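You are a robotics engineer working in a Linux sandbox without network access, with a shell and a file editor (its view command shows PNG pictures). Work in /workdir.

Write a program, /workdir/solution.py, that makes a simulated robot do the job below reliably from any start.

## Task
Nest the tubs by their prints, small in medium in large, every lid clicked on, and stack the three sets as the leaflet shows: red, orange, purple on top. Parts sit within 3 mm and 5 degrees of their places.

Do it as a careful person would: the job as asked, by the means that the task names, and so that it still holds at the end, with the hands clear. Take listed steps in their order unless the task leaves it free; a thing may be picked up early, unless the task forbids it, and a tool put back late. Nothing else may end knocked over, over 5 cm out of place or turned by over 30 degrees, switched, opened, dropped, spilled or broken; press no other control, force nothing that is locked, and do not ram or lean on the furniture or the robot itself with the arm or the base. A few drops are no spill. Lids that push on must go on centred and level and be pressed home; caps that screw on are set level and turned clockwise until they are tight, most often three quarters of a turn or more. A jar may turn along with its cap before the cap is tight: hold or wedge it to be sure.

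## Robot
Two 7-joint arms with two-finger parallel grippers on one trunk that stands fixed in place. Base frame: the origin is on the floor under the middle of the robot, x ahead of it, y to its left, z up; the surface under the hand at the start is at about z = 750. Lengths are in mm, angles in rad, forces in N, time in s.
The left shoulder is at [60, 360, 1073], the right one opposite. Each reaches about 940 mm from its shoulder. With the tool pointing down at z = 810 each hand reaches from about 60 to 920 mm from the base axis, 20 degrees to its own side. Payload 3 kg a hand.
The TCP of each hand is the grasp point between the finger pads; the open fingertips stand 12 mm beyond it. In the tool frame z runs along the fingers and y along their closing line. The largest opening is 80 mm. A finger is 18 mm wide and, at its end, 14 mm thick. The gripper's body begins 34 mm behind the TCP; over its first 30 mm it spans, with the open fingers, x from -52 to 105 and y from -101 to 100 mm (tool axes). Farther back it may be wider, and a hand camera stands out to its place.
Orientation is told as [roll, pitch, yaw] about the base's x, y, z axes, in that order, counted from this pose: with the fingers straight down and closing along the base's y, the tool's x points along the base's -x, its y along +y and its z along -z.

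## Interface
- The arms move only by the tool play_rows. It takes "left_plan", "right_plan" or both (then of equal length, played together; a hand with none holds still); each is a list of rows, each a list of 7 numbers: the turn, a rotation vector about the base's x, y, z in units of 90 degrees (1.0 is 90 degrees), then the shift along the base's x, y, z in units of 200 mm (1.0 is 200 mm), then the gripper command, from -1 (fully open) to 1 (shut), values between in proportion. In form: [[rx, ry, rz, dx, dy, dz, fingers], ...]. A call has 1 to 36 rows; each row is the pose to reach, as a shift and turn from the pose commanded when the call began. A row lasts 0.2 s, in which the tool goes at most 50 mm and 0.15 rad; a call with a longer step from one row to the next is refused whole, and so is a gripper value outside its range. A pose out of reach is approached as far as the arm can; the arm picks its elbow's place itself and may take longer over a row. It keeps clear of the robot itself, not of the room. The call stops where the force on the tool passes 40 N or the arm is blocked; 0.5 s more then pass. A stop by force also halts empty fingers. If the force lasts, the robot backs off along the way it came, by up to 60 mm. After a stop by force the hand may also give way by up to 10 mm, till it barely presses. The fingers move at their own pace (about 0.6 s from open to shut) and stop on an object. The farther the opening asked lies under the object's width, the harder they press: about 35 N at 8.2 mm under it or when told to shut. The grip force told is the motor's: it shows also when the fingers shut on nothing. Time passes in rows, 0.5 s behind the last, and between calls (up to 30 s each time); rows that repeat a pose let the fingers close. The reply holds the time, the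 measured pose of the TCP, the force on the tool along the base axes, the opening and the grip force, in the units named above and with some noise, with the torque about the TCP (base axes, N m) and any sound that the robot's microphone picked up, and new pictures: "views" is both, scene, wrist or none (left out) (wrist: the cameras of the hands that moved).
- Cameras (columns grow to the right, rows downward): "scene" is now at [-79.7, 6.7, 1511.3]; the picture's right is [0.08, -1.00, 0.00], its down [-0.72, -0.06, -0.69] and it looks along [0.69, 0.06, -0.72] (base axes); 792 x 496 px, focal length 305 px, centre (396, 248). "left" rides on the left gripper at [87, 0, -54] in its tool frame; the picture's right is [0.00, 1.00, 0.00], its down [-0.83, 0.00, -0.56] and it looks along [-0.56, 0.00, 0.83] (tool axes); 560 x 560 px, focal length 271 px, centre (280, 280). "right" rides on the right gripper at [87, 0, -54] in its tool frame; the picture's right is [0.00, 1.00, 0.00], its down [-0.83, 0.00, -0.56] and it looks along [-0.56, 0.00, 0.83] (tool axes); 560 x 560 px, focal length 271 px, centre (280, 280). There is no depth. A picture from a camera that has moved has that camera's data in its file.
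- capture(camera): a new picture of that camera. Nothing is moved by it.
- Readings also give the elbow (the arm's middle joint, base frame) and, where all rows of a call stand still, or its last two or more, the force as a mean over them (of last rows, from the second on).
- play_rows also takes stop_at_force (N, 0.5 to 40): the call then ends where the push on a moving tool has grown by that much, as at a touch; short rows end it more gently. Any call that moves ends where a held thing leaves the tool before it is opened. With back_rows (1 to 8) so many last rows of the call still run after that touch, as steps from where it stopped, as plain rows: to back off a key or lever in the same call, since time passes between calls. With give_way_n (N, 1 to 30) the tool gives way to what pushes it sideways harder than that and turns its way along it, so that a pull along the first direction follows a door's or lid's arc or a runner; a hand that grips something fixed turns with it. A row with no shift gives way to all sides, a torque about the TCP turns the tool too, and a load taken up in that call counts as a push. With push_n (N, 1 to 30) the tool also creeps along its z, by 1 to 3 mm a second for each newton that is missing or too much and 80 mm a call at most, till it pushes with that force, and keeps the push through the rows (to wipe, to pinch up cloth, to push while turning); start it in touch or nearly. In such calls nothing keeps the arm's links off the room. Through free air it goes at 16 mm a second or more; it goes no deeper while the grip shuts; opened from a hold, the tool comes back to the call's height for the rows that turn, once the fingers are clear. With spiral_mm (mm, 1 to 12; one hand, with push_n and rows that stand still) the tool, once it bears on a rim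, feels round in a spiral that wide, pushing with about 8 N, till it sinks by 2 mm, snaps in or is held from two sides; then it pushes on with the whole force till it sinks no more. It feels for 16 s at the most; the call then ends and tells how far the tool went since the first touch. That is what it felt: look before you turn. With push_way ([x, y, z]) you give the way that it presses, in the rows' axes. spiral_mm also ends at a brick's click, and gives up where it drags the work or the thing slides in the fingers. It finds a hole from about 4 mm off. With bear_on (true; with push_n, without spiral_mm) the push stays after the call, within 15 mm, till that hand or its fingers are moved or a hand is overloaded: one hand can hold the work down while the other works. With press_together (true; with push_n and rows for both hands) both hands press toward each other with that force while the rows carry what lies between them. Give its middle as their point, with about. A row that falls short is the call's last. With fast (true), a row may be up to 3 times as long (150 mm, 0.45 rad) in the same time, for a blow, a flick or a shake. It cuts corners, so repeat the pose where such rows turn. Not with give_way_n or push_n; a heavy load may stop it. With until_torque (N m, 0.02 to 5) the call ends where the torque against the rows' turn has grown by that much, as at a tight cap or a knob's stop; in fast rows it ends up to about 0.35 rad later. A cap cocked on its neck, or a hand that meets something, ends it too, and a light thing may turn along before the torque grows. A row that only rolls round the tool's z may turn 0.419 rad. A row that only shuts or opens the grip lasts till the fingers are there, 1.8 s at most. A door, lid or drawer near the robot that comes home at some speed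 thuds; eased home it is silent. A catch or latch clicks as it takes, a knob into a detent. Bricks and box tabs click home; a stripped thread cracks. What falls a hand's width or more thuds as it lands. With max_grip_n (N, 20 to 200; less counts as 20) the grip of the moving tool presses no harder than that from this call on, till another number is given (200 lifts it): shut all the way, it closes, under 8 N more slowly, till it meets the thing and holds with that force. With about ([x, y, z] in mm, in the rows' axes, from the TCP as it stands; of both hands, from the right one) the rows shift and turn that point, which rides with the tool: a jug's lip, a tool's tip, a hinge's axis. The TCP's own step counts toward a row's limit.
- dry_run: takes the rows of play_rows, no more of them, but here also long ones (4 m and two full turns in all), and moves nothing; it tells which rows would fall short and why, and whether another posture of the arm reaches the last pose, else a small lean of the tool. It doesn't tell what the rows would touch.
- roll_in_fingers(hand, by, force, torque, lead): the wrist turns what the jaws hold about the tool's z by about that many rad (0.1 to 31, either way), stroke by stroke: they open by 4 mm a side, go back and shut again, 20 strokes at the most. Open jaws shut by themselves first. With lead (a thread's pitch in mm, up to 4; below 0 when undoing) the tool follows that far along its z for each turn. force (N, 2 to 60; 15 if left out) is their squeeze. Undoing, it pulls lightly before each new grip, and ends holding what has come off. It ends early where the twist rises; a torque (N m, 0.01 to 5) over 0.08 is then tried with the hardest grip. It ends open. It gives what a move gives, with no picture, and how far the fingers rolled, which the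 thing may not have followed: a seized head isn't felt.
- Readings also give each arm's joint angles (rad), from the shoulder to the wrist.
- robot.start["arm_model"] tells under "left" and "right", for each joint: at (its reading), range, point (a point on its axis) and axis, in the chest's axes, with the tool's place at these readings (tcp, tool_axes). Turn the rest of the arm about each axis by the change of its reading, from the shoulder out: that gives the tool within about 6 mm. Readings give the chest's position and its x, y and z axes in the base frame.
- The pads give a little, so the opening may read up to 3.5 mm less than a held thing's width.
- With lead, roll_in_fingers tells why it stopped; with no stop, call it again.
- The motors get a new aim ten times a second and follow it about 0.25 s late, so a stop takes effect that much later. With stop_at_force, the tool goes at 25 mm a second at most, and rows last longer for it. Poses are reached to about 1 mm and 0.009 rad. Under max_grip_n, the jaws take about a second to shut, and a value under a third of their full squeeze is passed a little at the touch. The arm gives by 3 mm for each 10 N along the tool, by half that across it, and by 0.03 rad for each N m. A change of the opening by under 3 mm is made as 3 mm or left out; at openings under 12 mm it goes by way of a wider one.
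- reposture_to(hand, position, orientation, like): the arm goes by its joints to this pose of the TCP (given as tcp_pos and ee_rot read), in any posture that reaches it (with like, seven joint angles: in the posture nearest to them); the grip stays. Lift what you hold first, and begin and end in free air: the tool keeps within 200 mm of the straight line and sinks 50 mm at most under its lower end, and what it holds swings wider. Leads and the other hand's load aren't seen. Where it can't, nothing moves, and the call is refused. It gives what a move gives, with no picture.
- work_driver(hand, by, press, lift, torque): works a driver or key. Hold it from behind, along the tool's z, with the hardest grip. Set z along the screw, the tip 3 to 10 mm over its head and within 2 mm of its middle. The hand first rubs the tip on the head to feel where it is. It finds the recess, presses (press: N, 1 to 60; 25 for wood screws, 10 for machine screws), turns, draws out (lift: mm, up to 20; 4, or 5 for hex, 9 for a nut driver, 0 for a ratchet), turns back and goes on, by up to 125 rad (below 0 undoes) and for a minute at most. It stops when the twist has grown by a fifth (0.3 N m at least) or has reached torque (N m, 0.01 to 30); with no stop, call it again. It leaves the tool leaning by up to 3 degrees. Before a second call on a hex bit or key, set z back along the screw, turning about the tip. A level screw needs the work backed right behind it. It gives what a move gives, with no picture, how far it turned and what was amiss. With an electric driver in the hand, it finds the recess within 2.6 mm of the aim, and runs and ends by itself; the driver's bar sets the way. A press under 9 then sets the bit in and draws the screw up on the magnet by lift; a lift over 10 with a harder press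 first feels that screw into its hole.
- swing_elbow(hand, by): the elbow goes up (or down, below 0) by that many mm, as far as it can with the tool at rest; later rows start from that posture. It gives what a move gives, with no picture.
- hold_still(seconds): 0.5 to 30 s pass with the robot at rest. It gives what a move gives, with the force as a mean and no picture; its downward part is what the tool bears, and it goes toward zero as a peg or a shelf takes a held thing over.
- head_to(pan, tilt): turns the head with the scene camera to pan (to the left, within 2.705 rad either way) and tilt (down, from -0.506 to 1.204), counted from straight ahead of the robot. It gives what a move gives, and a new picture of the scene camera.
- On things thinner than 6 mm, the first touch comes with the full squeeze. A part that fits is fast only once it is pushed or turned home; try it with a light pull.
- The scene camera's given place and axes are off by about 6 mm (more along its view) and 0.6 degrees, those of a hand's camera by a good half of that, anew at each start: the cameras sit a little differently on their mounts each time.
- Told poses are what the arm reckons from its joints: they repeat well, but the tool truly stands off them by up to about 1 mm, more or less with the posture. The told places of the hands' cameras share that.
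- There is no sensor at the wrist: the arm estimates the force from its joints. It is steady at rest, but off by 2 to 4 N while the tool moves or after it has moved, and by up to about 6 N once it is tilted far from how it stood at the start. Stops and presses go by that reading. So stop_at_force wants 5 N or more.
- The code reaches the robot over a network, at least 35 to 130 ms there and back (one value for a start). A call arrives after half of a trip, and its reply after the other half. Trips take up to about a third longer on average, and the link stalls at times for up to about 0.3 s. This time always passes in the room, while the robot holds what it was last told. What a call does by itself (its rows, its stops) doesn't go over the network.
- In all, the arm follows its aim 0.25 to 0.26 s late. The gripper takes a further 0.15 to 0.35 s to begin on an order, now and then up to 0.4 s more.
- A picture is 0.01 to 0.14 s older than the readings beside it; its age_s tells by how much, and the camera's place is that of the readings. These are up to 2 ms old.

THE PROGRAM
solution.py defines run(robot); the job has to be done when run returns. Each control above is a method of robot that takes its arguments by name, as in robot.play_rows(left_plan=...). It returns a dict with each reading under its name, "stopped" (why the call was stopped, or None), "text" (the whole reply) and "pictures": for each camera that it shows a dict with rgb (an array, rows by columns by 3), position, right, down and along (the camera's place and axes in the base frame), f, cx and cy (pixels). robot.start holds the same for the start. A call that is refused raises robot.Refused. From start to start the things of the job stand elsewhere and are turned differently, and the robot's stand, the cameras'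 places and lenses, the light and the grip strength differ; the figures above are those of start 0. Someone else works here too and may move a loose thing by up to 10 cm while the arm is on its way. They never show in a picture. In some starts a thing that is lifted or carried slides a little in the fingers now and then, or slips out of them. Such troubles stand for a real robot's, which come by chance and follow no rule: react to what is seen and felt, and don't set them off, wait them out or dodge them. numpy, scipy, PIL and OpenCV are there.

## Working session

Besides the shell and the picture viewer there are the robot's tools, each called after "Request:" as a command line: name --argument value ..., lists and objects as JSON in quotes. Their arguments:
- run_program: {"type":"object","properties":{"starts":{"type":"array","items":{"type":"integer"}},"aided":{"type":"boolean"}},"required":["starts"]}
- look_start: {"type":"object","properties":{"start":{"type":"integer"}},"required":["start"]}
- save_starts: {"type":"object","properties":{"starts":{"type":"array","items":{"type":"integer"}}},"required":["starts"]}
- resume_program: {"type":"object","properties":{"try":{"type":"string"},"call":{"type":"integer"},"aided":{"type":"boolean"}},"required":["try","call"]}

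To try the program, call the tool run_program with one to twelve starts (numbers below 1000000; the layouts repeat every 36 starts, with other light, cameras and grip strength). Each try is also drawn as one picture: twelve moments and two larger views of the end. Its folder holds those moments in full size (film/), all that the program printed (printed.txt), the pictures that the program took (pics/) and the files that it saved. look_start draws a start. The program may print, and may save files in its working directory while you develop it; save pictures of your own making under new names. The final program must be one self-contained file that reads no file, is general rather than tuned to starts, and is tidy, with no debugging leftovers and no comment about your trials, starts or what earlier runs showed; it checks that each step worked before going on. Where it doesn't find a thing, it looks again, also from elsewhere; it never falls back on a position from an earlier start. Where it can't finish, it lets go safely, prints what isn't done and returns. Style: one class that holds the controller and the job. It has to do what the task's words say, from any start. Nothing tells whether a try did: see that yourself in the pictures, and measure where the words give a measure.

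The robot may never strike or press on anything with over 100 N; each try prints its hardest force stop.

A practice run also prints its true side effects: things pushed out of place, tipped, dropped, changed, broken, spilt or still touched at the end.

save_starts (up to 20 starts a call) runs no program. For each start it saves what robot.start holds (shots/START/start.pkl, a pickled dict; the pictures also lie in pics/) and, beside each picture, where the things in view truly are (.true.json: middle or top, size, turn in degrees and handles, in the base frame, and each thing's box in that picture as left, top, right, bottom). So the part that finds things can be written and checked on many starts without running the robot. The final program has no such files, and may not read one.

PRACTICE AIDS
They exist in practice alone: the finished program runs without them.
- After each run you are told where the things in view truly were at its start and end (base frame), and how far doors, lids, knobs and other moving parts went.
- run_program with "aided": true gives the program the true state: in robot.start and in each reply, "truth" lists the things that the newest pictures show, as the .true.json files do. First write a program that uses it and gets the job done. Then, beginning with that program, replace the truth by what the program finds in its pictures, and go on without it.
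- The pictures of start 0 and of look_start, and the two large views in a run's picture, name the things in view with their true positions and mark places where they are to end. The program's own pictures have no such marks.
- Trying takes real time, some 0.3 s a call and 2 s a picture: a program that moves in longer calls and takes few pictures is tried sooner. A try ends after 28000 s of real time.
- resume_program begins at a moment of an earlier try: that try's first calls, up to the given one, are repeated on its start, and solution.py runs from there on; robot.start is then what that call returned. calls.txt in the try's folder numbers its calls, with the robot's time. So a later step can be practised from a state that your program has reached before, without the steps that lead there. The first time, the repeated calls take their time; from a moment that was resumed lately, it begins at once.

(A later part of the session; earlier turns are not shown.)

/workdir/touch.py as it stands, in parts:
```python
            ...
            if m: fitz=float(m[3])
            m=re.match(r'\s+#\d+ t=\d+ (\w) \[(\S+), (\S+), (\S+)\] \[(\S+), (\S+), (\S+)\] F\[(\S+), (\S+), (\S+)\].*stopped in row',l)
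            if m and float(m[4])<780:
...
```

Request:
run_program --starts '[42,54,6,11,12,14,18,23,0,7,1,30]' --aided true

```text
start 42: the program ran to its end; ended at 1776 s after 1226 calls; force stops 5, the hardest at 614 N; side effects: none; picture: runs/033_start42/film.png
truly, at the start (base frame, mm): large printed tub middle [827.0, -46.0, 784.0], turned 86.0 degrees; medium printed tub middle [720.0, 138.0, 778.0], turned -90.0 degrees; small printed tub middle [595.0, 203.0, 772.0], turned -89.0 degrees; large orange print tub middle [766.0, 561.0, 789.0], turned -90.0 degrees; medium orange print tub middle [681.0, 419.0, 783.0], turned -90.0 degrees; small orange print tub middle [535.0, 579.0, 777.0], turned -90.0 degrees; large grape print tub middle [767.0, -345.0, 789.0], turned -87.0 degrees; medium grape print tub middle [675.0, -208.0, 783.0], turned -87.0 degrees; small grape print tub middle [537.0, -375.0, 777.0], turned -87.0 degrees; large lid middle [736.0, 276.0, 755.0], turned -92.0 degrees; medium lid middle [656.0, -66.0, 755.0], turned -90.0 degrees; small lid middle [610.0, 43.0, 755.0], turned -89.0 degrees; large orange lid middle [556.0, 433.0, 760.0], turned -90.0 degrees; medium orange lid middle [642.0, 569.0, 760.0], turned -90.0 degrees; small orange lid middle [784.0, 417.0, 760.0], turned -90.0 degrees; large purple lid middle [551.0, -228.0, 760.0], turned -87.0 degrees
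truly, at the end (base frame, mm): large printed tub middle [827.0, -46.0, 784.0], turned 86.0 degrees; medium printed tub middle [720.0, 138.0, 778.0], turned -90.0 degrees; small printed tub middle [595.0, 203.0, 772.0], turned -89.0 degrees; large orange print tub middle [317.0, 102.0, 784.0], turned -85.0 degrees; medium orange print tub middle [318.0, 260.0, 778.0], turned -90.0 degrees; small orange print tub middle [537.0, 581.0, 777.0], turned -90.0 degrees; large grape print tub middle [767.0, -345.0, 789.0], turned -87.0 degrees; medium grape print tub middle [675.0, -208.0, 783.0], turned -87.0 degrees; small grape print tub middle [537.0, -375.0, 777.0], turned -87.0 degrees; large lid middle [736.0, 276.0, 755.0], turned -92.0 degrees; medium lid middle [656.0, -66.0, 755.0], turned -90.0 degrees; small lid middle [610.0, 43.0, 755.0], turned -89.0 degrees; large orange lid middle [557.0, 435.0, 760.0], turned -90.0 degrees; medium orange lid middle [642.0, 567.0, 760.0], turned -54.0 degrees; small orange lid middle [785.0, 418.0, 760.0], turned -90.0 degrees; large purple lid middle [551.0, -228.0, 760.0], turned -87.0 degrees
{'H': 36, 'F': 36, 'S': 36, 'Y': 36, 'I': 28, 'T': 28} {'S spread': 2, 'T lift': 1, 'T spread': 2}

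start 54: the program ran to its end; ended at 1738 s after 1250 calls; force stops 5, the hardest at 161 N; side effects: none; picture: runs/033_start54/film.png
truly, at the start (base frame, mm): large printed tub middle [882.0, -97.0, 784.0], turned -29.0 degrees; medium printed tub middle [777.0, 89.0, 778.0], turned -91.0 degrees; small printed tub middle [655.0, 120.0, 772.0], turned -166.0 degrees; large orange print tub middle [816.0, 511.0, 789.0], turned -90.0 degrees; medium orange print tub middle [731.0, 369.0, 783.0], turned -90.0 degrees; small orange print tub middle [585.0, 529.0, 777.0], turned -90.0 degrees; large grape print tub middle [804.0, -397.0, 789.0], turned -89.0 degrees; medium grape print tub middle [717.0, -256.0, 783.0], turned -89.0 degrees; small grape print tub middle [573.0, -417.0, 777.0], turned -89.0 degrees; large lid middle [791.0, 220.0, 755.0], turned -91.0 degrees; medium lid middle [711.0, -113.0, 755.0], turned -91.0 degrees; small lid middle [657.0, 1.0, 755.0], turned -102.0 degrees; large orange lid middle [606.0, 383.0, 760.0], turned -90.0 degrees; medium orange lid middle [692.0, 519.0, 760.0], turned -90.0 degrees; small orange lid middle [834.0, 367.0, 760.0], turned -90.0 degrees; large purple lid middle [592.0, -271.0, 760.0], turned -89.0 degrees
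truly, at the end (base frame, mm): large printed tub middle [882.0, -97.0, 784.0], turned -29.0 degrees; medium printed tub middle [777.0, 89.0, 778.0], turned -91.0 degrees; small printed tub middle [655.0, 120.0, 772.0], turned -166.0 degrees; large orange print tub middle [319.0, 99.0, 784.0], turned -90.0 degrees; small orange print tub middle [586.0, 531.0, 777.0], turned -89.0 degrees; large grape print tub middle [804.0, -397.0, 789.0], turned -89.0 degrees; medium grape print tub middle [717.0, -256.0, 783.0], turned -89.0 degrees; small grape print tub middle [573.0, -417.0, 777.0], turned -89.0 degrees; large lid middle [791.0, 220.0, 755.0], turned -91.0 degrees; medium lid middle [711.0, -113.0, 755.0], turned -91.0 degrees; small lid middle [657.0, 1.0, 755.0], turned -102.0 degrees; large orange lid middle [607.0, 413.0, 760.0], turned -92.0 degrees; medium orange lid middle [692.0, 519.0, 760.0], turned -72.0 degrees; small orange lid middle [837.0, 374.0, 760.0], turned -91.0 degrees; large purple lid middle [592.0, -271.0, 760.0], turned -89.0 degrees; medium purple lid middle [680.0, -406.0, 760.0], turned -89.0 degrees
{'H': 36, 'F': 36, 'S': 36, 'Y': 36, 'I': 28, 'T': 28} {'S spread': 4, 'Y spread': 1}

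start 6: the program ran to its end; ended at 4371 s after 2887 calls; force stops 11, the hardest at 156 N; side effects: none; picture: runs/033_start6/film.png
truly, at the start (base frame, mm): large printed tub middle [827.0, -46.0, 784.0], turned 86.0 degrees; medium printed tub middle [720.0, 138.0, 778.0], turned -90.0 degrees; small printed tub middle [595.0, 203.0, 772.0], turned -89.0 degrees; large orange print tub middle [766.0, 561.0, 789.0], turned -90.0 degrees; medium orange print tub middle [681.0, 419.0, 783.0], turned -90.0 degrees; small orange print tub middle [535.0, 579.0, 777.0], turned -90.0 degrees; large grape print tub middle [767.0, -345.0, 789.0], turned -87.0 degrees; medium grape print tub middle [675.0, -207.0, 783.0], turned -87.0 degrees; small grape print tub middle [537.0, -374.0, 777.0], turned -87.0 degrees; large lid middle [736.0, 276.0, 755.0], turned -92.0 degrees; medium lid middle [656.0, -66.0, 755.0], turned -90.0 degrees; small lid middle [610.0, 43.0, 755.0], turned -89.0 degrees; large orange lid middle [556.0, 433.0, 760.0], turned -90.0 degrees; medium orange lid middle [642.0, 569.0, 760.0], turned -90.0 degrees; small orange lid middle [784.0, 417.0, 760.0], turned -90.0 degrees; large purple lid middle [551.0, -228.0, 760.0], turned -87.0 degrees
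truly, at the end (base frame, mm): large printed tub middle [827.0, -46.0, 784.0], turned 86.0 degrees; medium printed tub middle [720.0, 138.0, 778.0], turned -90.0 degrees; small printed tub middle [595.0, 203.0, 772.0], turned -89.0 degrees; large orange print tub middle [318.0, 100.0, 784.0], turned -90.0 degrees; medium orange print tub middle [321.0, 259.0, 778.0], turned -90.0 degrees; small orange print tub middle [467.0, 522.0, 781.0], turned -67.0 degrees; large grape print tub middle [767.0, -345.0, 789.0], turned -87.0 degrees; medium grape print tub middle [675.0, -207.0, 783.0], turned -87.0 degrees; small grape print tub middle [537.0, -374.0, 777.0], turned -87.0 degrees; large lid middle [695.0, 253.0, 755.0], turned -94.0 degrees; medium lid middle [656.0, -66.0, 755.0], turned -90.0 degrees; small lid middle [610.0, 43.0, 755.0], turned -89.0 degrees; large orange lid middle [460.0, 287.0, 761.0], turned -83.0 degrees; medium orange lid middle [641.0, 569.0, 765.0], turned -89.0 degrees; small orange lid middle [714.0, 335.0, 765.0], turned -84.0 degrees; large purple lid middle [551.0, -228.0, 760.0], turned -87.0 degrees
{'H': 36, 'F': 36, 'S': 36, 'Y': 36, 'I': 28, 'T': 28} {'F spread': 2, 'H spread': 2, 'S slide': 1, 'Y come': 1, 'open': 1, 'I spread': 2, 'T spread': 3}

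start 11: the program ran to its end; ended at 1324 s after 950 calls; force stops 8, the hardest at 501 N; side effects: none; picture: runs/033_start11/film.png
truly, at the start (base frame, mm): large printed tub middle [815.0, -57.0, 784.0], turned 70.0 degrees; medium printed tub middle [720.0, 88.0, 778.0], turned -90.0 degrees; small printed tub middle [583.0, 181.0, 772.0], turned 74.0 degrees; large orange print tub middle [766.0, 511.0, 789.0], turned -90.0 degrees; medium orange print tub middle [681.0, 369.0, 783.0], turned -90.0 degrees; small orange print tub middle [535.0, 529.0, 777.0], turned -90.0 degrees; large grape print tub middle [740.0, -404.0, 789.0], turned -94.0 degrees; medium grape print tub middle [664.0, -257.0, 783.0], turned -94.0 degrees; small grape print tub middle [508.0, -407.0, 777.0], turned -94.0 degrees; large lid middle [713.0, 225.0, 755.0], turned -87.0 degrees; medium lid middle [656.0, -116.0, 755.0], turned -90.0 degrees; small lid middle [629.0, -8.0, 755.0], turned -90.0 degrees; large orange lid middle [556.0, 383.0, 760.0], turned -90.0 degrees; medium orange lid middle [642.0, 519.0, 760.0], turned -90.0 degrees; small orange lid middle [784.0, 367.0, 760.0], turned -90.0 degrees; large purple lid middle [539.0, -262.0, 760.0], turned -94.0 degrees
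truly, at the end (base frame, mm): large printed tub middle [815.0, -57.0, 784.0], turned 70.0 degrees; medium printed tub middle [720.0, 88.0, 778.0], turned -90.0 degrees; small printed tub middle [547.0, 171.0, 772.0], turned 67.0 degrees; large orange print tub middle [321.0, 100.0, 784.0], turned -90.0 degrees; medium orange print tub middle [320.0, 261.0, 778.0], turned -90.0 degrees; small orange print tub middle [472.0, 422.0, 780.0], turned 19.0 degrees; large grape print tub middle [740.0, -404.0, 789.0], turned -94.0 degrees; medium grape print tub middle [664.0, -257.0, 783.0], turned -94.0 degrees; small grape print tub middle [508.0, -407.0, 777.0], turned -94.0 degrees; large lid middle [647.0, 174.0, 755.0], turned -89.0 degrees; medium lid middle [656.0, -116.0, 755.0], turned -90.0 degrees; small lid middle [629.0, -8.0, 755.0], turned -90.0 degrees; large orange lid middle [463.0, 273.0, 772.0], turned -96.0 degrees; medium orange lid middle [641.0, 496.0, 765.0], turned -72.0 degrees; small orange lid middle [693.0, 234.0, 774.0], turned -99.0 degrees; large purple lid middle [539.0, -262.0, 760.0], turned -94.0 degrees
{'H': 36, 'F': 36, 'S': 36, 'Y': 36, 'I': 3, 'T': 2} {'S spread': 2, 'S slide': 1, 'open': 1, 'restore': 1, 'S lift': 1, 'T spread': 1}

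start 12: the program ran to its end; ended at 2903 s after 2027 calls; force stops 3, the hardest at 54 N; side effects: none; picture: runs/033_start12/film.png
truly, at the start (base frame, mm): large printed tub middle [862.0, -45.0, 784.0], turned -89.0 degrees; medium printed tub middle [720.0, 88.0, 778.0], turned -90.0 degrees; small printed tub middle [593.0, 209.0, 772.0], turned 11.0 degrees; large orange print tub middle [766.0, 511.0, 789.0], turned -90.0 degrees; medium orange print tub middle [681.0, 369.0, 783.0], turned -90.0 degrees; small orange print tub middle [535.0, 529.0, 777.0], turned -90.0 degrees; large grape print tub middle [759.0, -389.0, 789.0], turned -89.0 degrees; medium grape print tub middle [673.0, -248.0, 783.0], turned -89.0 degrees; small grape print tub middle [529.0, -410.0, 777.0], turned -89.0 degrees; large lid middle [725.0, 228.0, 755.0], turned -90.0 degrees; medium lid middle [656.0, -116.0, 755.0], turned -90.0 degrees; small lid middle [614.0, 13.0, 755.0], turned -96.0 degrees; large orange lid middle [556.0, 383.0, 760.0], turned -90.0 degrees; medium orange lid middle [642.0, 519.0, 760.0], turned -90.0 degrees; small orange lid middle [784.0, 367.0, 760.0], turned -90.0 degrees; large purple lid middle [548.0, -263.0, 760.0], turned -89.0 degrees
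truly, at the end (base frame, mm): large printed tub middle [862.0, -45.0, 784.0], turned -89.0 degrees; medium printed tub middle [720.0, 88.0, 778.0], turned -90.0 degrees; small printed tub middle [593.0, 209.0, 772.0], turned 11.0 degrees; large orange print tub middle [320.0, 100.0, 784.0], turned -90.0 degrees; medium orange print tub middle [321.0, 260.0, 778.0], turned -90.0 degrees; small orange print tub middle [514.0, 497.0, 777.0], turned -88.0 degrees; large grape print tub middle [759.0, -389.0, 789.0], turned -89.0 degrees; medium grape print tub middle [673.0, -248.0, 783.0], turned -89.0 degrees; small grape print tub middle [529.0, -410.0, 777.0], turned -89.0 degrees; large lid middle [725.0, 228.0, 755.0], turned -90.0 degrees; medium lid middle [656.0, -116.0, 755.0], turned -90.0 degrees; small lid middle [614.0, 13.0, 755.0], turned -96.0 degrees; large orange lid middle [535.0, 349.0, 764.0], turned -88.0 degrees; medium orange lid middle [642.0, 518.0, 760.0], turned 126.0 degrees; small orange lid middle [769.0, 346.0, 760.0], turned -92.0 degrees; large purple lid middle [548.0, -263.0, 760.0], turned -89.0 degrees
{'H': 36, 'F': 36, 'S': 36, 'Y': 36, 'I': 28, 'T': 28} {'S spread': 2, 'restore': 1}

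start 14: the program ran to its end; ended at 1619 s after 1172 calls; force stops 4, the hardest at 268 N; side effects: none; picture: runs/033_start14/film.png
truly, at the start (base frame, mm): large printed tub middle [878.0, -81.0, 784.0], turned 81.0 degrees; medium printed tub middle [770.0, 88.0, 778.0], turned -90.0 degrees; small printed tub middle [629.0, 172.0, 772.0], turned 61.0 degrees; large orange print tub middle [816.0, 511.0, 789.0], turned -90.0 degrees; medium orange print tub middle [731.0, 369.0, 783.0], turned -90.0 degrees; small orange print tub middle [585.0, 529.0, 777.0], turned -90.0 degrees; large grape print tub middle [816.0, -401.0, 789.0], turned -90.0 degrees; medium grape print tub middle [731.0, -259.0, 783.0], turned -90.0 degrees; small grape print tub middle [585.0, -419.0, 777.0], turned -90.0 degrees; large lid middle [763.0, 230.0, 755.0], turned -90.0 degrees; medium lid middle [706.0, -116.0, 755.0], turned -90.0 degrees; small lid middle [679.0, -8.0, 755.0], turned -90.0 degrees; large orange lid middle [606.0, 383.0, 760.0], turned -90.0 degrees; medium orange lid middle [692.0, 519.0, 760.0], turned -90.0 degrees; small orange lid middle [834.0, 367.0, 760.0], turned -90.0 degrees; large purple lid middle [606.0, -273.0, 760.0], turned -90.0 degrees
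truly, at the end (base frame, mm): large printed tub middle [878.0, -81.0, 784.0], turned 81.0 degrees; medium printed tub middle [744.0, -39.0, 778.0], turned -56.0 degrees; small printed tub middle [596.0, 7.0, 772.0], turned 118.0 degrees; large orange print tub middle [318.0, 100.0, 784.0], turned -83.0 degrees; medium orange print tub middle [311.0, 261.0, 778.0], turned -89.0 degrees; small orange print tub middle [396.0, 260.0, 772.0], turned 167.0 degrees; large grape print tub middle [816.0, -401.0, 789.0], turned -90.0 degrees; medium grape print tub middle [731.0, -259.0, 783.0], turned -90.0 degrees; small grape print tub middle [585.0, -419.0, 777.0], turned -90.0 degrees; large lid middle [710.0, 167.0, 755.0], turned -81.0 degrees; medium lid middle [699.0, -133.0, 755.0], turned -93.0 degrees; small lid middle [608.0, -88.0, 755.0], turned -150.0 degrees; large orange lid middle [518.0, 205.0, 769.0], turned -98.0 degrees; medium orange lid middle [692.0, 518.0, 755.0], turned -108.0 degrees; small orange lid middle [747.0, 157.0, 777.0], turned -87.0 degrees; large purple lid middle [606.0, -273.0, 760.0], turned -90.0 degrees
{'H': 36, 'F': 36, 'S': 36, 'Y': 36, 'I': 28, 'T': 28} {'S spread': 2, 'H spread': 1, 'F spread': 1}

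start 18: the program ran to its end; ended at 2118 s after 1531 calls; force stops 0; side effects: none; picture: runs/033_start18/film.png
truly, at the start (base frame, mm): large printed tub middle [882.0, -97.0, 784.0], turned -29.0 degrees; medium printed tub middle [777.0, 89.0, 778.0], turned -91.0 degrees; small printed tub middle [655.0, 120.0, 772.0], turned -166.0 degrees; large orange print tub middle [816.0, 511.0, 789.0], turned -90.0 degrees; medium orange print tub middle [731.0, 369.0, 783.0], turned -90.0 degrees; small orange print tub middle [585.0, 529.0, 777.0], turned -90.0 degrees; large grape print tub middle [804.0, -397.0, 789.0], turned -89.0 degrees; medium grape print tub middle [717.0, -256.0, 783.0], turned -89.0 degrees; small grape print tub middle [573.0, -418.0, 777.0], turned -89.0 degrees; large lid middle [791.0, 219.0, 755.0], turned -91.0 degrees; medium lid middle [711.0, -113.0, 755.0], turned -91.0 degrees; small lid middle [657.0, 1.0, 755.0], turned -102.0 degrees; large orange lid middle [606.0, 383.0, 760.0], turned -90.0 degrees; medium orange lid middle [692.0, 519.0, 760.0], turned -90.0 degrees; small orange lid middle [834.0, 367.0, 760.0], turned -90.0 degrees; large purple lid middle [592.0, -271.0, 760.0], turned -89.0 degrees
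truly, at the end (base frame, mm): large printed tub middle [882.0, -97.0, 784.0], turned -29.0 degrees; medium printed tub middle [777.0, 89.0, 778.0], turned -91.0 degrees; small printed tub middle [655.0, 120.0, 772.0], turned -166.0 degrees; large orange print tub middle [320.0, 100.0, 784.0], turned -90.0 degrees; medium orange print tub middle [300.0, 270.0, 778.0], turned -114.0 degrees; small orange print tub middle [464.0, 287.0, 772.0], turned -26.0 degrees; large grape print tub middle [804.0, -397.0, 789.0], turned -89.0 degrees; medium grape print tub middle [717.0, -256.0, 783.0], turned -89.0 degrees; small grape print tub middle [573.0, -418.0, 777.0], turned -89.0 degrees; large lid middle [779.0, 207.0, 755.0], turned -91.0 degrees; medium lid middle [711.0, -113.0, 755.0], turned -91.0 degrees; small lid middle [657.0, 1.0, 755.0], turned -102.0 degrees; large orange lid middle [535.0, 156.0, 755.0], turned -76.0 degrees; medium orange lid middle [691.0, 517.0, 760.0], turned -89.0 degrees; small orange lid middle [774.0, 211.0, 760.0], turned -83.0 degrees; large purple lid middle [592.0, -271.0, 760.0], turned -89.0 degrees
{'H': 36, 'F': 36, 'S': 36, 'Y': 36, 'I': 28, 'T': 28} {}

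start 23: the program ran to its end; ended at 1636 s after 1283 calls; force stops 3, the hardest at 137 N; side effects: none; picture: runs/033_start23/film.png
truly, at the start (base frame, mm): large printed tub middle [890.0, -17.0, 784.0], turned 25.0 degrees; medium printed tub middle [731.0, 140.0, 778.0], turned -90.0 degrees; small printed tub middle [594.0, 222.0, 772.0], turned -87.0 degrees; large orange print tub middle [766.0, 561.0, 789.0], turned -90.0 degrees; medium orange print tub middle [681.0, 419.0, 783.0], turned -90.0 degrees; small orange print tub middle [535.0, 579.0, 777.0], turned -90.0 degrees; large grape print tub middle [766.0, -351.0, 789.0], turned -90.0 degrees; medium grape print tub middle [681.0, -209.0, 783.0], turned -90.0 degrees; small grape print tub middle [535.0, -369.0, 777.0], turned -90.0 degrees; large lid middle [740.0, 278.0, 755.0], turned -89.0 degrees; medium lid middle [667.0, -64.0, 755.0], turned -90.0 degrees; small lid middle [615.0, 62.0, 755.0], turned -87.0 degrees; large orange lid middle [556.0, 433.0, 760.0], turned -90.0 degrees; medium orange lid middle [642.0, 569.0, 760.0], turned -90.0 degrees; small orange lid middle [784.0, 417.0, 760.0], turned -90.0 degrees; large purple lid middle [556.0, -223.0, 760.0], turned -90.0 degrees
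truly, at the end (base frame, mm): large printed tub middle [890.0, -17.0, 784.0], turned 25.0 degrees; medium printed tub middle [731.0, 140.0, 778.0], turned -90.0 degrees; small printed tub middle [594.0, 222.0, 772.0], turned -87.0 degrees; large orange print tub middle [323.0, 101.0, 784.0], turned -94.0 degrees; medium orange print tub middle [319.0, 260.0, 778.0], turned -90.0 degrees; small orange print tub middle [533.0, 574.0, 777.0], turned -90.0 degrees; large grape print tub middle [766.0, -351.0, 789.0], turned -90.0 degrees; medium grape print tub middle [681.0, -209.0, 783.0], turned -90.0 degrees; small grape print tub middle [535.0, -369.0, 777.0], turned -90.0 degrees; large lid middle [740.0, 278.0, 755.0], turned -89.0 degrees; medium lid middle [667.0, -64.0, 755.0], turned -90.0 degrees; small lid middle [615.0, 62.0, 755.0], turned -87.0 degrees; large orange lid middle [554.0, 427.0, 760.0], turned -90.0 degrees; medium orange lid middle [642.0, 568.0, 760.0], turned -108.0 degrees; small orange lid middle [782.0, 410.0, 760.0], turned -90.0 degrees; large purple lid middle [556.0, -223.0, 760.0], turned -90.0 degrees
{'H': 36, 'F': 36, 'S': 36, 'Y': 36, 'I': 28, 'T': 28} {'S spread': 1, 'I spread': 1}

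start 0: the program ran to its end; ended at 935 s after 658 calls; force stops 5, the hardest at 194 N; side effects: none; picture: runs/033_start0/film.png
truly, at the start (base frame, mm): large printed tub middle [855.0, -15.0, 784.0], turned 15.0 degrees; medium printed tub middle [696.0, 132.0, 778.0], turned -94.0 degrees; small printed tub middle [556.0, 219.0, 772.0], turned -23.0 degrees; large orange print tub middle [716.0, 561.0, 789.0], turned -90.0 degrees; medium orange print tub middle [631.0, 419.0, 783.0], turned -90.0 degrees; small orange print tub middle [485.0, 579.0, 777.0], turned -90.0 degrees; large grape print tub middle [677.0, -354.0, 789.0], turned -89.0 degrees; medium grape print tub middle [589.0, -214.0, 783.0], turned -89.0 degrees; small grape print tub middle [447.0, -377.0, 777.0], turned -89.0 degrees; large lid middle [694.0, 266.0, 755.0], turned -94.0 degrees; medium lid middle [617.0, -66.0, 755.0], turned -94.0 degrees; small lid middle [581.0, 47.0, 755.0], turned -91.0 degrees; large orange lid middle [506.0, 433.0, 760.0], turned -90.0 degrees; medium orange lid middle [592.0, 569.0, 760.0], turned -90.0 degrees; small orange lid middle [734.0, 417.0, 760.0], turned -90.0 degrees; large purple lid middle [465.0, -231.0, 760.0], turned -89.0 degrees
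truly, at the end (base frame, mm): large printed tub middle [855.0, -15.0, 784.0], turned 15.0 degrees; medium printed tub middle [696.0, 132.0, 778.0], turned -94.0 degrees; small printed tub middle [556.0, 219.0, 772.0], turned -23.0 degrees; large orange print tub middle [319.0, 99.0, 784.0], turned -90.0 degrees; medium orange print tub middle [588.0, 418.0, 783.0], turned -75.0 degrees; small orange print tub middle [479.0, 579.0, 777.0], turned -94.0 degrees; large grape print tub middle [677.0, -354.0, 789.0], turned -89.0 degrees; medium grape print tub middle [589.0, -214.0, 783.0], turned -89.0 degrees; small grape print tub middle [447.0, -377.0, 777.0], turned -89.0 degrees; large lid middle [694.0, 266.0, 755.0], turned -94.0 degrees; medium lid middle [617.0, -66.0, 755.0], turned -94.0 degrees; small lid middle [581.0, 47.0, 755.0], turned -91.0 degrees; large orange lid middle [483.0, 422.0, 760.0], turned -101.0 degrees; medium orange lid middle [592.0, 569.0, 763.0], turned -108.0 degrees; small orange lid middle [716.0, 398.0, 760.0], turned -94.0 degrees; large purple lid middle [465.0, -231.0, 760.0], turned -89.0 degrees
{'H': 20, 'F': 17, 'S': 16, 'Y': 16} {'H spread': 1, 'S spread': 4}

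start 7: the program ran to its end; ended at 2740 s after 2011 calls; force stops 5, the hardest at 86 N; side effects: none; picture: runs/033_start7/film.png
truly, at the start (base frame, mm): large printed tub middle [808.0, -94.0, 784.0], turned 22.0 degrees; medium printed tub middle [686.0, 82.0, 778.0], turned -87.0 degrees; small printed tub middle [545.0, 172.0, 772.0], turned -86.0 degrees; large orange print tub middle [716.0, 511.0, 789.0], turned -90.0 degrees; medium orange print tub middle [631.0, 369.0, 783.0], turned -90.0 degrees; small orange print tub middle [485.0, 529.0, 777.0], turned -90.0 degrees; large grape print tub middle [687.0, -403.0, 789.0], turned -90.0 degrees; medium grape print tub middle [601.0, -261.0, 783.0], turned -90.0 degrees; small grape print tub middle [456.0, -421.0, 777.0], turned -90.0 degrees; large lid middle [685.0, 217.0, 755.0], turned -93.0 degrees; medium lid middle [633.0, -125.0, 755.0], turned -87.0 degrees; small lid middle [570.0, 14.0, 755.0], turned -86.0 degrees; large orange lid middle [506.0, 383.0, 760.0], turned -90.0 degrees; medium orange lid middle [592.0, 519.0, 760.0], turned -90.0 degrees; small orange lid middle [734.0, 367.0, 760.0], turned -90.0 degrees; large purple lid middle [476.0, -275.0, 760.0], turned -90.0 degrees
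truly, at the end (base frame, mm): large printed tub middle [808.0, -94.0, 784.0], turned 22.0 degrees; medium printed tub middle [686.0, 82.0, 778.0], turned -87.0 degrees; small printed tub middle [545.0, 172.0, 772.0], turned -86.0 degrees; large orange print tub middle [321.0, 99.0, 784.0], turned -89.0 degrees; medium orange print tub middle [320.0, 259.0, 778.0], turned -90.0 degrees; small orange print tub middle [485.0, 506.0, 777.0], turned -91.0 degrees; large grape print tub middle [687.0, -403.0, 789.0], turned -90.0 degrees; medium grape print tub middle [601.0, -261.0, 783.0], turned -90.0 degrees; small grape print tub middle [456.0, -421.0, 777.0], turned -90.0 degrees; large lid middle [685.0, 217.0, 755.0], turned -93.0 degrees; medium lid middle [633.0, -125.0, 755.0], turned -87.0 degrees; small lid middle [570.0, 14.0, 755.0], turned -86.0 degrees; large orange lid middle [508.0, 356.0, 760.0], turned -90.0 degrees; medium orange lid middle [592.0, 518.0, 764.0], turned -162.0 degrees; small orange lid middle [736.0, 341.0, 760.0], turned -89.0 degrees; large purple lid middle [476.0, -275.0, 760.0], turned -90.0 degrees
{'H': 36, 'F': 36, 'S': 36, 'Y': 36, 'I': 28, 'T': 28} {'S spread': 2, 'restore': 3}

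start 1: the program ran to its end; ended at 1700 s after 1302 calls; force stops 2, the hardest at 341 N; side effects: none; picture: runs/033_start1/film.png
truly, at the start (base frame, mm): large printed tub middle [856.0, -41.0, 784.0], turned -76.0 degrees; medium printed tub middle [770.0, 138.0, 778.0], turned -90.0 degrees; small printed tub middle [630.0, 255.0, 772.0], turned 2.0 degrees; large orange print tub middle [816.0, 561.0, 789.0], turned -90.0 degrees; medium orange print tub middle [731.0, 419.0, 783.0], turned -90.0 degrees; small orange print tub middle [585.0, 579.0, 777.0], turned -90.0 degrees; large grape print tub middle [799.0, -347.0, 789.0], turned -92.0 degrees; medium grape print tub middle [719.0, -202.0, 783.0], turned -92.0 degrees; small grape print tub middle [567.0, -357.0, 777.0], turned -92.0 degrees; large lid middle [774.0, 268.0, 755.0], turned -90.0 degrees; medium lid middle [706.0, -66.0, 755.0], turned -90.0 degrees; small lid middle [663.0, 47.0, 755.0], turned -87.0 degrees; large orange lid middle [606.0, 433.0, 760.0], turned -90.0 degrees; medium orange lid middle [692.0, 569.0, 760.0], turned -90.0 degrees; small orange lid middle [834.0, 417.0, 760.0], turned -90.0 degrees; large purple lid middle [593.0, -212.0, 760.0], turned -92.0 degrees
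truly, at the end (base frame, mm): large printed tub middle [856.0, -41.0, 784.0], turned -76.0 degrees; medium printed tub middle [770.0, 138.0, 778.0], turned -90.0 degrees; small printed tub middle [630.0, 255.0, 772.0], turned 2.0 degrees; large orange print tub middle [320.0, 102.0, 784.0], turned -90.0 degrees; medium orange print tub middle [319.0, 260.0, 778.0], turned -90.0 degrees; small orange print tub middle [585.0, 579.0, 777.0], turned -90.0 degrees; large grape print tub middle [799.0, -347.0, 789.0], turned -92.0 degrees; medium grape print tub middle [719.0, -202.0, 783.0], turned -92.0 degrees; small grape print tub middle [567.0, -357.0, 777.0], turned -92.0 degrees; large lid middle [774.0, 268.0, 755.0], turned -90.0 degrees; medium lid middle [706.0, -66.0, 755.0], turned -90.0 degrees; small lid middle [663.0, 47.0, 755.0], turned -87.0 degrees; large orange lid middle [606.0, 433.0, 760.0], turned -90.0 degrees; medium orange lid middle [692.0, 570.0, 760.0], turned -54.0 degrees; small orange lid middle [834.0, 417.0, 760.0], turned -90.0 degrees; large purple lid middle [593.0, -212.0, 760.0], turned -92.0 degrees
{'H': 36, 'F': 36, 'S': 36, 'Y': 36, 'I': 28, 'T': 28} {'S spread': 1, 'open': 1}

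start 30: the program ran to its end; ended at 1273 s after 917 calls; force stops 1, the hardest at 40 N; side effects: none; picture: runs/033_start30/film.png
truly, at the start (base frame, mm): large printed tub middle [905.0, -81.0, 784.0], turned -171.0 degrees; medium printed tub middle [770.0, 88.0, 778.0], turned -90.0 degrees; small printed tub middle [631.0, 231.0, 772.0], turned 172.0 degrees; large orange print tub middle [816.0, 511.0, 789.0], turned -90.0 degrees; medium orange print tub middle [731.0, 369.0, 783.0], turned -90.0 degrees; small orange print tub middle [585.0, 529.0, 777.0], turned -90.0 degrees; large grape print tub middle [811.0, -392.0, 789.0], turned -91.0 degrees; medium grape print tub middle [730.0, -248.0, 783.0], turned -91.0 degrees; small grape print tub middle [580.0, -404.0, 777.0], turned -91.0 degrees; large lid middle [773.0, 227.0, 755.0], turned -87.0 degrees; medium lid middle [706.0, -116.0, 755.0], turned -90.0 degrees; small lid middle [655.0, 33.0, 755.0], turned -92.0 degrees; large orange lid middle [606.0, 383.0, 760.0], turned -90.0 degrees; medium orange lid middle [692.0, 519.0, 760.0], turned -90.0 degrees; small orange lid middle [834.0, 367.0, 760.0], turned -90.0 degrees; large purple lid middle [604.0, -259.0, 760.0], turned -91.0 degrees
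truly, at the end (base frame, mm): large printed tub middle [905.0, -81.0, 784.0], turned -171.0 degrees; medium printed tub middle [770.0, 88.0, 778.0], turned -90.0 degrees; small printed tub middle [631.0, 231.0, 772.0], turned 172.0 degrees; large orange print tub middle [316.0, 100.0, 784.0], turned -96.0 degrees; medium orange print tub middle [320.0, 260.0, 778.0], turned -90.0 degrees; small orange print tub middle [584.0, 514.0, 777.0], turned -89.0 degrees; large grape print tub middle [811.0, -392.0, 789.0], turned -91.0 degrees; medium grape print tub middle [730.0, -248.0, 783.0], turned -91.0 degrees; small grape print tub middle [580.0, -404.0, 777.0], turned -91.0 degrees; large lid middle [773.0, 227.0, 755.0], turned -87.0 degrees; medium lid middle [706.0, -116.0, 755.0], turned -90.0 degrees; small lid middle [655.0, 33.0, 755.0], turned -92.0 degrees; large orange lid middle [605.0, 365.0, 760.0], turned -90.0 degrees; medium orange lid middle [693.0, 512.0, 760.0], turned -126.0 degrees; small orange lid middle [833.0, 348.0, 760.0], turned -90.0 degrees; large purple lid middle [604.0, -259.0, 760.0], turned -91.0 degrees
{'H': 28, 'F': 28, 'S': 28, 'Y': 26} {'S spread': 1}
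```

```bash
cd /workdir && for d in runs/033_start*; do echo "== $d $(grep 'RESULT herr' $d/log.txt)"; grep "^RESULT" $d/log.txt | grep -v "tray\|herr" | awk '/EVENT|astray/{ if(n<3) print NR": "$0; n++; p=1; next} p&&n<=3{print "     "$0; p=0}' | sed 's/stopped in//; s/(left hand): the force on the tool passed its limit//' | cut -c1-200; done; sed -n 1,400p runs/033_start42/log.txt | grep "RESULT" | head -20 | cut -c1-250
```

```text
== runs/033_start0 RESULT herr 50.700000000000045
3: RESULT EVENT H spread [594.3 572.7 780.2] [0.0, -2.1, -2.3]  row 3  at 194 N (the readings are from after the ([609.0, 591.0, 764.0], 5, -93.0)
     RESULT H z 6.7 E ([592.0, 570.0, 760.0], -90.0) ([609.0, 591.0, 764.0], 5, -93.0) ([609.0, 591.0, 764.0], 5, -93.0)
11: RESULT EVENT S spread [585.7 547.5 776.6] [2.4, 0.6, 1.9]  row 1  at 40 N (the readings are from after the  ([581.0, 556.0, 760.0], 0, -110.0)
     RESULT S z 3.1 E ([587.0, 562.0, 760.0], -109.0) ([581.0, 556.0, 760.0], 0, -110.0) ([581.0, 556.0, 760.0], 0, -110.0)
14: RESULT EVENT S spread [576.8 536.3 776.5] [-0.4, -0.1, 4.4]  row 1  at 62 N (the readings are from after the  ([571.0, 545.0, 760.0], 0, -111.0)
     RESULT S z 3.0 E ([576.0, 552.0, 760.0], -111.0) ([571.0, 545.0, 760.0], 0, -111.0) ([571.0, 545.0, 760.0], 0, -111.0)
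== runs/033_start1 RESULT herr 0.20000000000004547
10: RESULT EVENT S spread [690.3 558.1 777. ] [-0.9, -0.9, 0.3]  row 1  at 111 N (the readings are from after the ([691.0, 576.0, 760.0], 0, -89.0)
     RESULT S z 4.5 E ([691.0, 576.0, 760.0], -89.0) ([691.0, 576.0, 760.0], 0, -89.0) ([691.0, 576.0, 760.0], 0, -89.0)
19: RESULT EVENT open [694.7 573.6 778.3] [-1.2, -1.8, -2.5]  row 1  at 341 N (the readings are from after the ([734.0, 535.0, 760.0], 0, -51.0)
     RESULT H z 6.6  ([734.0, 535.0, 760.0], -51.0) ([734.0, 535.0, 760.0], 0, -51.0) ([734.0, 535.0, 760.0], 0, -51.0)
== runs/033_start11 RESULT herr 0.10000000000002274
10: RESULT EVENT S spread [641.2 511.  776. ] [-1.2, -0.1, 4.5]  row 1  at 40 N (the readings are from after the  ([648.0, 520.0, 760.0], 0, -88.0)
     RESULT S z 3.6 E ([642.0, 527.0, 760.0], -90.0) ([648.0, 520.0, 760.0], 0, -88.0) ([648.0, 520.0, 760.0], 0, -88.0)
13: RESULT EVENT S slide [644.9 500.9 776. ] [-0.8, -0.9, 8.1]  row 5  at 66 N (the readings are from after the  ([649.0, 521.0, 760.0], 0, -94.0)
     RESULT S z 3.6 E ([643.0, 525.0, 760.0], -90.0) ([649.0, 521.0, 760.0], 0, -94.0) ([649.0, 521.0, 760.0], 0, -94.0)
26: RESULT EVENT open [643.4 524.4 776.5] [-3.3, 3.0, 3.2]  row 1  at 435 N (the readings are from after the ([703.0, 477.0, 760.0], 0, -44.0)
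     RESULT F z -0.2  ([703.0, 477.0, 760.0], -44.0) ([703.0, 477.0, 760.0], 0, -44.0) ([703.0, 477.0, 803.0], 0, -44.0)
== runs/033_start12 RESULT herr 0.5
76: RESULT EVENT S spread [641.7 494.8 776.7] [2.4, -1.2, 1.5]  row 1  at 40 N (the readings are from after the  ([636.0, 504.0, 760.0], 0, -145.0)
     RESULT S z 3.9 E ([642.0, 520.0, 764.0], -145.0) ([636.0, 504.0, 760.0], 0, -145.0) ([636.0, 504.0, 760.0], 0, -145.0)
83: RESULT EVENT restore [639.5 506.  776.3] [-1.3, -1.3, 1.2]  row 4  at 40 N (the readings are from after the  ([640.0, 511.0, 763.0], 4, -163.0)
     RESULT H z 3.5  ([642.0, 520.0, 764.0], -163.0) ([643.0, 519.0, 764.0], 4, -162.0) ([643.0, 519.0, 782.0], 4, -162.0)
126: RESULT EVENT S spread [638.8 478.1 776.7] [-2.6, -1.7, 3.5]  row 1  at 54 N (the readings are from after the  ([629.0, 483.0, 760.0], 0, 126.0)
     RESULT S z 3.9 E ([638.0, 503.0, 760.0], 125.0) ([629.0, 483.0, 760.0], 0, 126.0) ([629.0, 483.0, 760.0], 0, 126.0)
== runs/033_start14 RESULT herr 0.7000000000000455
9: RESULT EVENT S spread [690.6 500.7 776.7] [-0.9, 1.1, 4.5]  row 1  at 40 N (the readings are from after the  ([696.0, 510.0, 760.0], 0, -89.0)
     RESULT S z 3.7 E ([691.0, 519.0, 760.0], -90.0) ([696.0, 510.0, 760.0], 0, -89.0) ([696.0, 510.0, 760.0], 0, -89.0)
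35: RESULT EVENT H spread [696.5 531.5 781.1] [0.4, 1.0, -1.0]  row 1  at 268 N (the readings are from after the ([707.0, 481.0, 760.0], 0, -78.0)
     RESULT H z 8.1 E ([692.0, 519.0, 760.0], -90.0) ([707.0, 481.0, 760.0], 0, -78.0) ([707.0, 481.0, 760.0], 0, -78.0)
58: RESULT EVENT F spread [692.  516.8 776.9] [-0.5, 0.0, 2.2]  row 1  at 40 N (the readings are from after the  ([691.0, 519.0, 760.0], 0, -72.0)
     RESULT F z 3.9 E ([692.0, 519.0, 760.0], -72.0) ([691.0, 519.0, 760.0], 0, -72.0) ([691.0, 519.0, 760.0], 0, -72.0)
== runs/033_start18 RESULT herr 0.7000000000000455
== runs/033_start23 RESULT herr 0.39999999999997726
10: RESULT EVENT S spread [639.2 550.6 776.6] [-1.6, -0.1, 4.1]  row 1  at 40 N (the readings are from after the  ([635.0, 561.0, 760.0], 0, -91.0)
     RESULT S z 3.9 E ([638.0, 566.0, 760.0], -91.0) ([635.0, 561.0, 760.0], 0, -91.0) ([635.0, 561.0, 760.0], 0, -91.0)
147: RESULT EVENT I spread [649.1 548.5 776.7] [1.0, 1.3, 2.1]  row 1  at 137 N (the readings are from after the ([645.0, 556.0, 760.0], 0, -103.0)
     RESULT I z 4.0 E ([646.0, 549.0, 760.0], -108.0) ([645.0, 556.0, 760.0], 0, -103.0) ([645.0, 556.0, 760.0], 0, -103.0)
== runs/033_start30 RESULT herr 0.10000000000002274
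60: RESULT EVENT S spread [689.3 498.9 776.2] [-1.5, -0.3, 3.3]  row 1  at 40 N (the readings are from after the  ([696.0, 508.0, 760.0], 0, -89.0)
     RESULT S z 3.8 E ([691.0, 521.0, 760.0], -90.0) ([696.0, 508.0, 760.0], 0, -89.0) ([696.0, 508.0, 760.0], 0, -89.0)
== runs/033_start42 RESULT herr 0.0
138: RESULT EVENT S spread [644.1 541.8 776.2] [-1.0, 0.8, 4.7]  row 1  at 40 N (the readings are from after the  ([634.0, 558.0, 760.0], 0, -95.0)
     RESULT S z 3.9 E ([643.0, 568.0, 760.0], -91.0) ([634.0, 558.0, 760.0], 0, -95.0) ([634.0, 558.0, 760.0], 0, -95.0)
141: RESULT EVENT S spread [640.2 543.3 776.6] [0.6, -0.4, 3.2]  row 1  at 174 N (the readings are from after the ([639.0, 564.0, 760.0], 0, -89.0)
     RESULT S z 4.3 E ([640.0, 569.0, 760.0], -90.0) ([639.0, 564.0, 760.0], 0, -89.0) ([639.0, 564.0, 760.0], 0, -89.0)
157: RESULT EVENT T lift [663.4 568.1 790.3] [0.7, 1.0, -2.2]  row 1  at 179 N (the readings are from after the ([754.0, 607.0, 765.0], 5, -83.0)
     RESULT T z 0.0 E ([643.0, 567.0, 760.0], -91.0) ([643.0, 568.0, 760.0], 0, -91.0) ([754.0, 607.0, 765.0], 5, -83.0)
== runs/033_start54 RESULT herr 0.8999999999999773
9: RESULT EVENT S spread [691.3 503.1 777.3] [0.3, 0.0, -1.0]  row 1  at 40 N (the readings are from after the  ([698.0, 511.0, 760.0], 0, -89.0)
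     RESULT S z 4.1 E ([692.0, 519.0, 760.0], -90.0) ([698.0, 511.0, 760.0], 0, -89.0) ([698.0, 511.0, 760.0], 0, -89.0)
14: RESULT EVENT Y spread [699.2 516.8 778.9] [0.7, -0.3, -1.0]  row 1  at 161 N (the readings are from after the ([697.0, 522.0, 765.0], 2, -89.0)
     RESULT Y z 5.7 E ([692.0, 512.0, 760.0], -90.0) ([697.0, 522.0, 765.0], 2, -89.0) ([697.0, 522.0, 765.0], 2, -89.0)
29: RESULT EVENT S spread [685.6 499.2 777.3] [0.3, -0.8, -0.2]  row 2  at 40 N (the readings are from after the  ([681.0, 508.0, 760.0], 0, -74.0)
     RESULT S z 4.1 E ([686.0, 517.0, 760.0], -72.0) ([681.0, 508.0, 760.0], 0, -74.0) ([681.0, 508.0, 760.0], 0, -74.0)
== runs/033_start6 RESULT herr 0.39999999999997726
38: RESULT EVENT F spread [648.8 574.1 781. ] [1.0, -0.3, 0.9]  row 3  at 156 N (the readings are from after the ([607.0, 541.0, 762.0], 2, -126.0)
     RESULT F z 8.3 E ([641.0, 568.0, 760.0], -90.0) ([607.0, 541.0, 762.0], 2, -126.0) ([607.0, 541.0, 762.0], 2, -126.0)
68: RESULT EVENT H spread [641.4 554.1 781.1] [-1.6, 0.4, 6.4]  row 1  at 56 N (the readings are from after the  ([649.0, 566.0, 767.0], 5, -126.0)
     RESULT H z 8.4 E ([642.0, 568.0, 766.0], -128.0) ([649.0, 566.0, 767.0], 5, -126.0) ([649.0, 566.0, 767.0], 5, -126.0)
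86: RESULT EVENT H spread [643.1 554.6 781.8] [-1.2, 1.5, 3.1]  row 1  at 115 N (the readings are from after the ([654.0, 564.0, 766.0], 4, -97.0)
     RESULT H z 9.1 E ([642.0, 568.0, 766.0], -98.0) ([654.0, 564.0, 766.0], 4, -97.0) ([654.0, 564.0, 766.0], 4, -97.0)
== runs/033_start7 RESULT herr 0.2999999999999545
25: RESULT EVENT S spread [589.6 500.7 776.4] [-4.3, -1.9, 7.3]  row 1  at 40 N (the readings are from after the  ([597.0, 510.0, 760.0], 0, -89.0)
     RESULT S z 3.8 E ([591.0, 518.0, 760.0], -90.0) ([597.0, 510.0, 760.0], 0, -89.0) ([597.0, 510.0, 760.0], 0, -89.0)
109: RESULT EVENT S spread [592.2 494.5 777.1] [-2.5, 0.6, 1.7]  row 1  at 86 N (the readings are from after the  ([582.0, 503.0, 760.0], 0, -64.0)
     RESULT S z 4.5 E ([591.0, 518.0, 764.0], -60.0) ([582.0, 503.0, 760.0], 0, -64.0) ([582.0, 503.0, 760.0], 0, -64.0)
126: RESULT EVENT restore [591.1 510.4 776.8] [-0.9, -2.2, -0.9]  row 3  at 40 N (the readings are from after the  ([591.0, 512.0, 763.0], 4, -67.0)
     RESULT S z 2.8  ([592.0, 520.0, 764.0], -66.0) ([591.0, 504.0, 762.0], 3, -72.0) ([591.0, 505.0, 781.0], 3, -72.0)
RESULT tray None [642. 569. 755.]
RESULT herr 0.0
RESULT H z 1.7  ([642.0, 569.0, 760.0], -90.0) ([642.0, 569.0, 760.0], 0, -90.0) ([642.0, 568.0, 780.0], 0, -90.0)
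RESULT H z 2.0  ([642.0, 569.0, 760.0], -90.0) ([642.0, 569.0, 760.0], 0, -90.0) ([641.0, 569.0, 779.0], 0, -90.0)
RESULT H z 1.8  ([642.0, 570.0, 760.0], -90.0) ([642.0, 570.0, 760.0], 0, -90.0) ([642.0, 570.0, 780.0], 0, -90.0)
RESULT H z 3.9  ([642.0, 569.0, 760.0], -90.0) ([646.0, 573.0, 760.0], 0, -88.0) ([646.0, 573.0, 760.0], 0, -88.0)
RESULT F z 2.1  ([646.0, 573.0, 760.0], -88.0) ([646.0, 573.0, 760.0], 0, -88.0) ([646.0, 572.0, 805.0], 0, -88.0)
RESULT F z 1.2  ([642.0, 569.0, 760.0], -90.0) ([642.0, 569.0, 760.0], 0, -90.0) ([643.0, 569.0, 806.0], 0, -90.0)
RESULT F z 2.3  ([642.0, 569.0, 760.0], -90.0) ([642.0, 569.0, 760.0], 0, -90.0) ([642.0, 569.0, 804.0], 0, -90.0)
RESULT F z 2.0  ([642.0, 569.0, 760.0], -90.0) ([642.0, 569.0, 760.0], 0, -90.0) ([642.0, 568.0, 805.0], 0, -90.0)
RESULT S z 1.9  ([642.0, 569.0, 760.0], -90.0) ([642.0, 566.0, 760.0], 0, -90.0) ([643.0, 566.0, 780.0], 0, -90.0)
RESULT S z 1.6  ([642.0, 576.0, 760.0], -90.0) ([642.0, 570.0, 760.0], 0, -91.0) ([642.0, 570.0, 780.0], 0, -91.0)
RESULT S z 1.6  ([642.0, 574.0, 760.0], -90.0) ([642.0, 565.0, 760.0], 0, -90.0) ([642.0, 565.0, 780.0], 0, -90.0)
RESULT S z 2.1  ([642.0, 572.0, 760.0], -90.0) ([642.0, 562.0, 760.0], 0, -91.0) ([642.0, 562.0, 779.0], 0, -91.0)
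RESULT Y z 1.5  ([642.0, 571.0, 760.0], -90.0) ([642.0, 565.0, 760.0], 0, -90.0) ([641.0, 564.0, 780.0], 0, -90.0)
RESULT Y z 1.7  ([642.0, 564.0, 760.0], -90.0) ([642.0, 560.0, 760.0], 0, -90.0) ([642.0, 560.0, 780.0], 0, -90.0)
RESULT Y z 1.6  ([642.0, 565.0, 760.0], -90.0) ([643.0, 561.0, 760.0], 0, -91.0) ([642.0, 561.0, 780.0], 0, -91.0)
RESULT Y z 2.2  ([642.0, 567.0, 760.0], -90.0) ([642.0, 564.0, 760.0], 0, -89.0) ([642.0, 564.0, 779.0], 0, -89.0)
RESULT H z 1.9  ([643.0, 567.0, 760.0], -90.0) ([643.0, 567.0, 760.0], 0, -90.0) ([643.0, 567.0, 780.0], 0, -90.0)
RESULT H z 1.4  ([641.0, 568.0, 760.0], -90.0) ([641.0, 568.0, 760.0], 0, -90.0) ([640.0, 567.0, 780.0], 0, -90.0)
```

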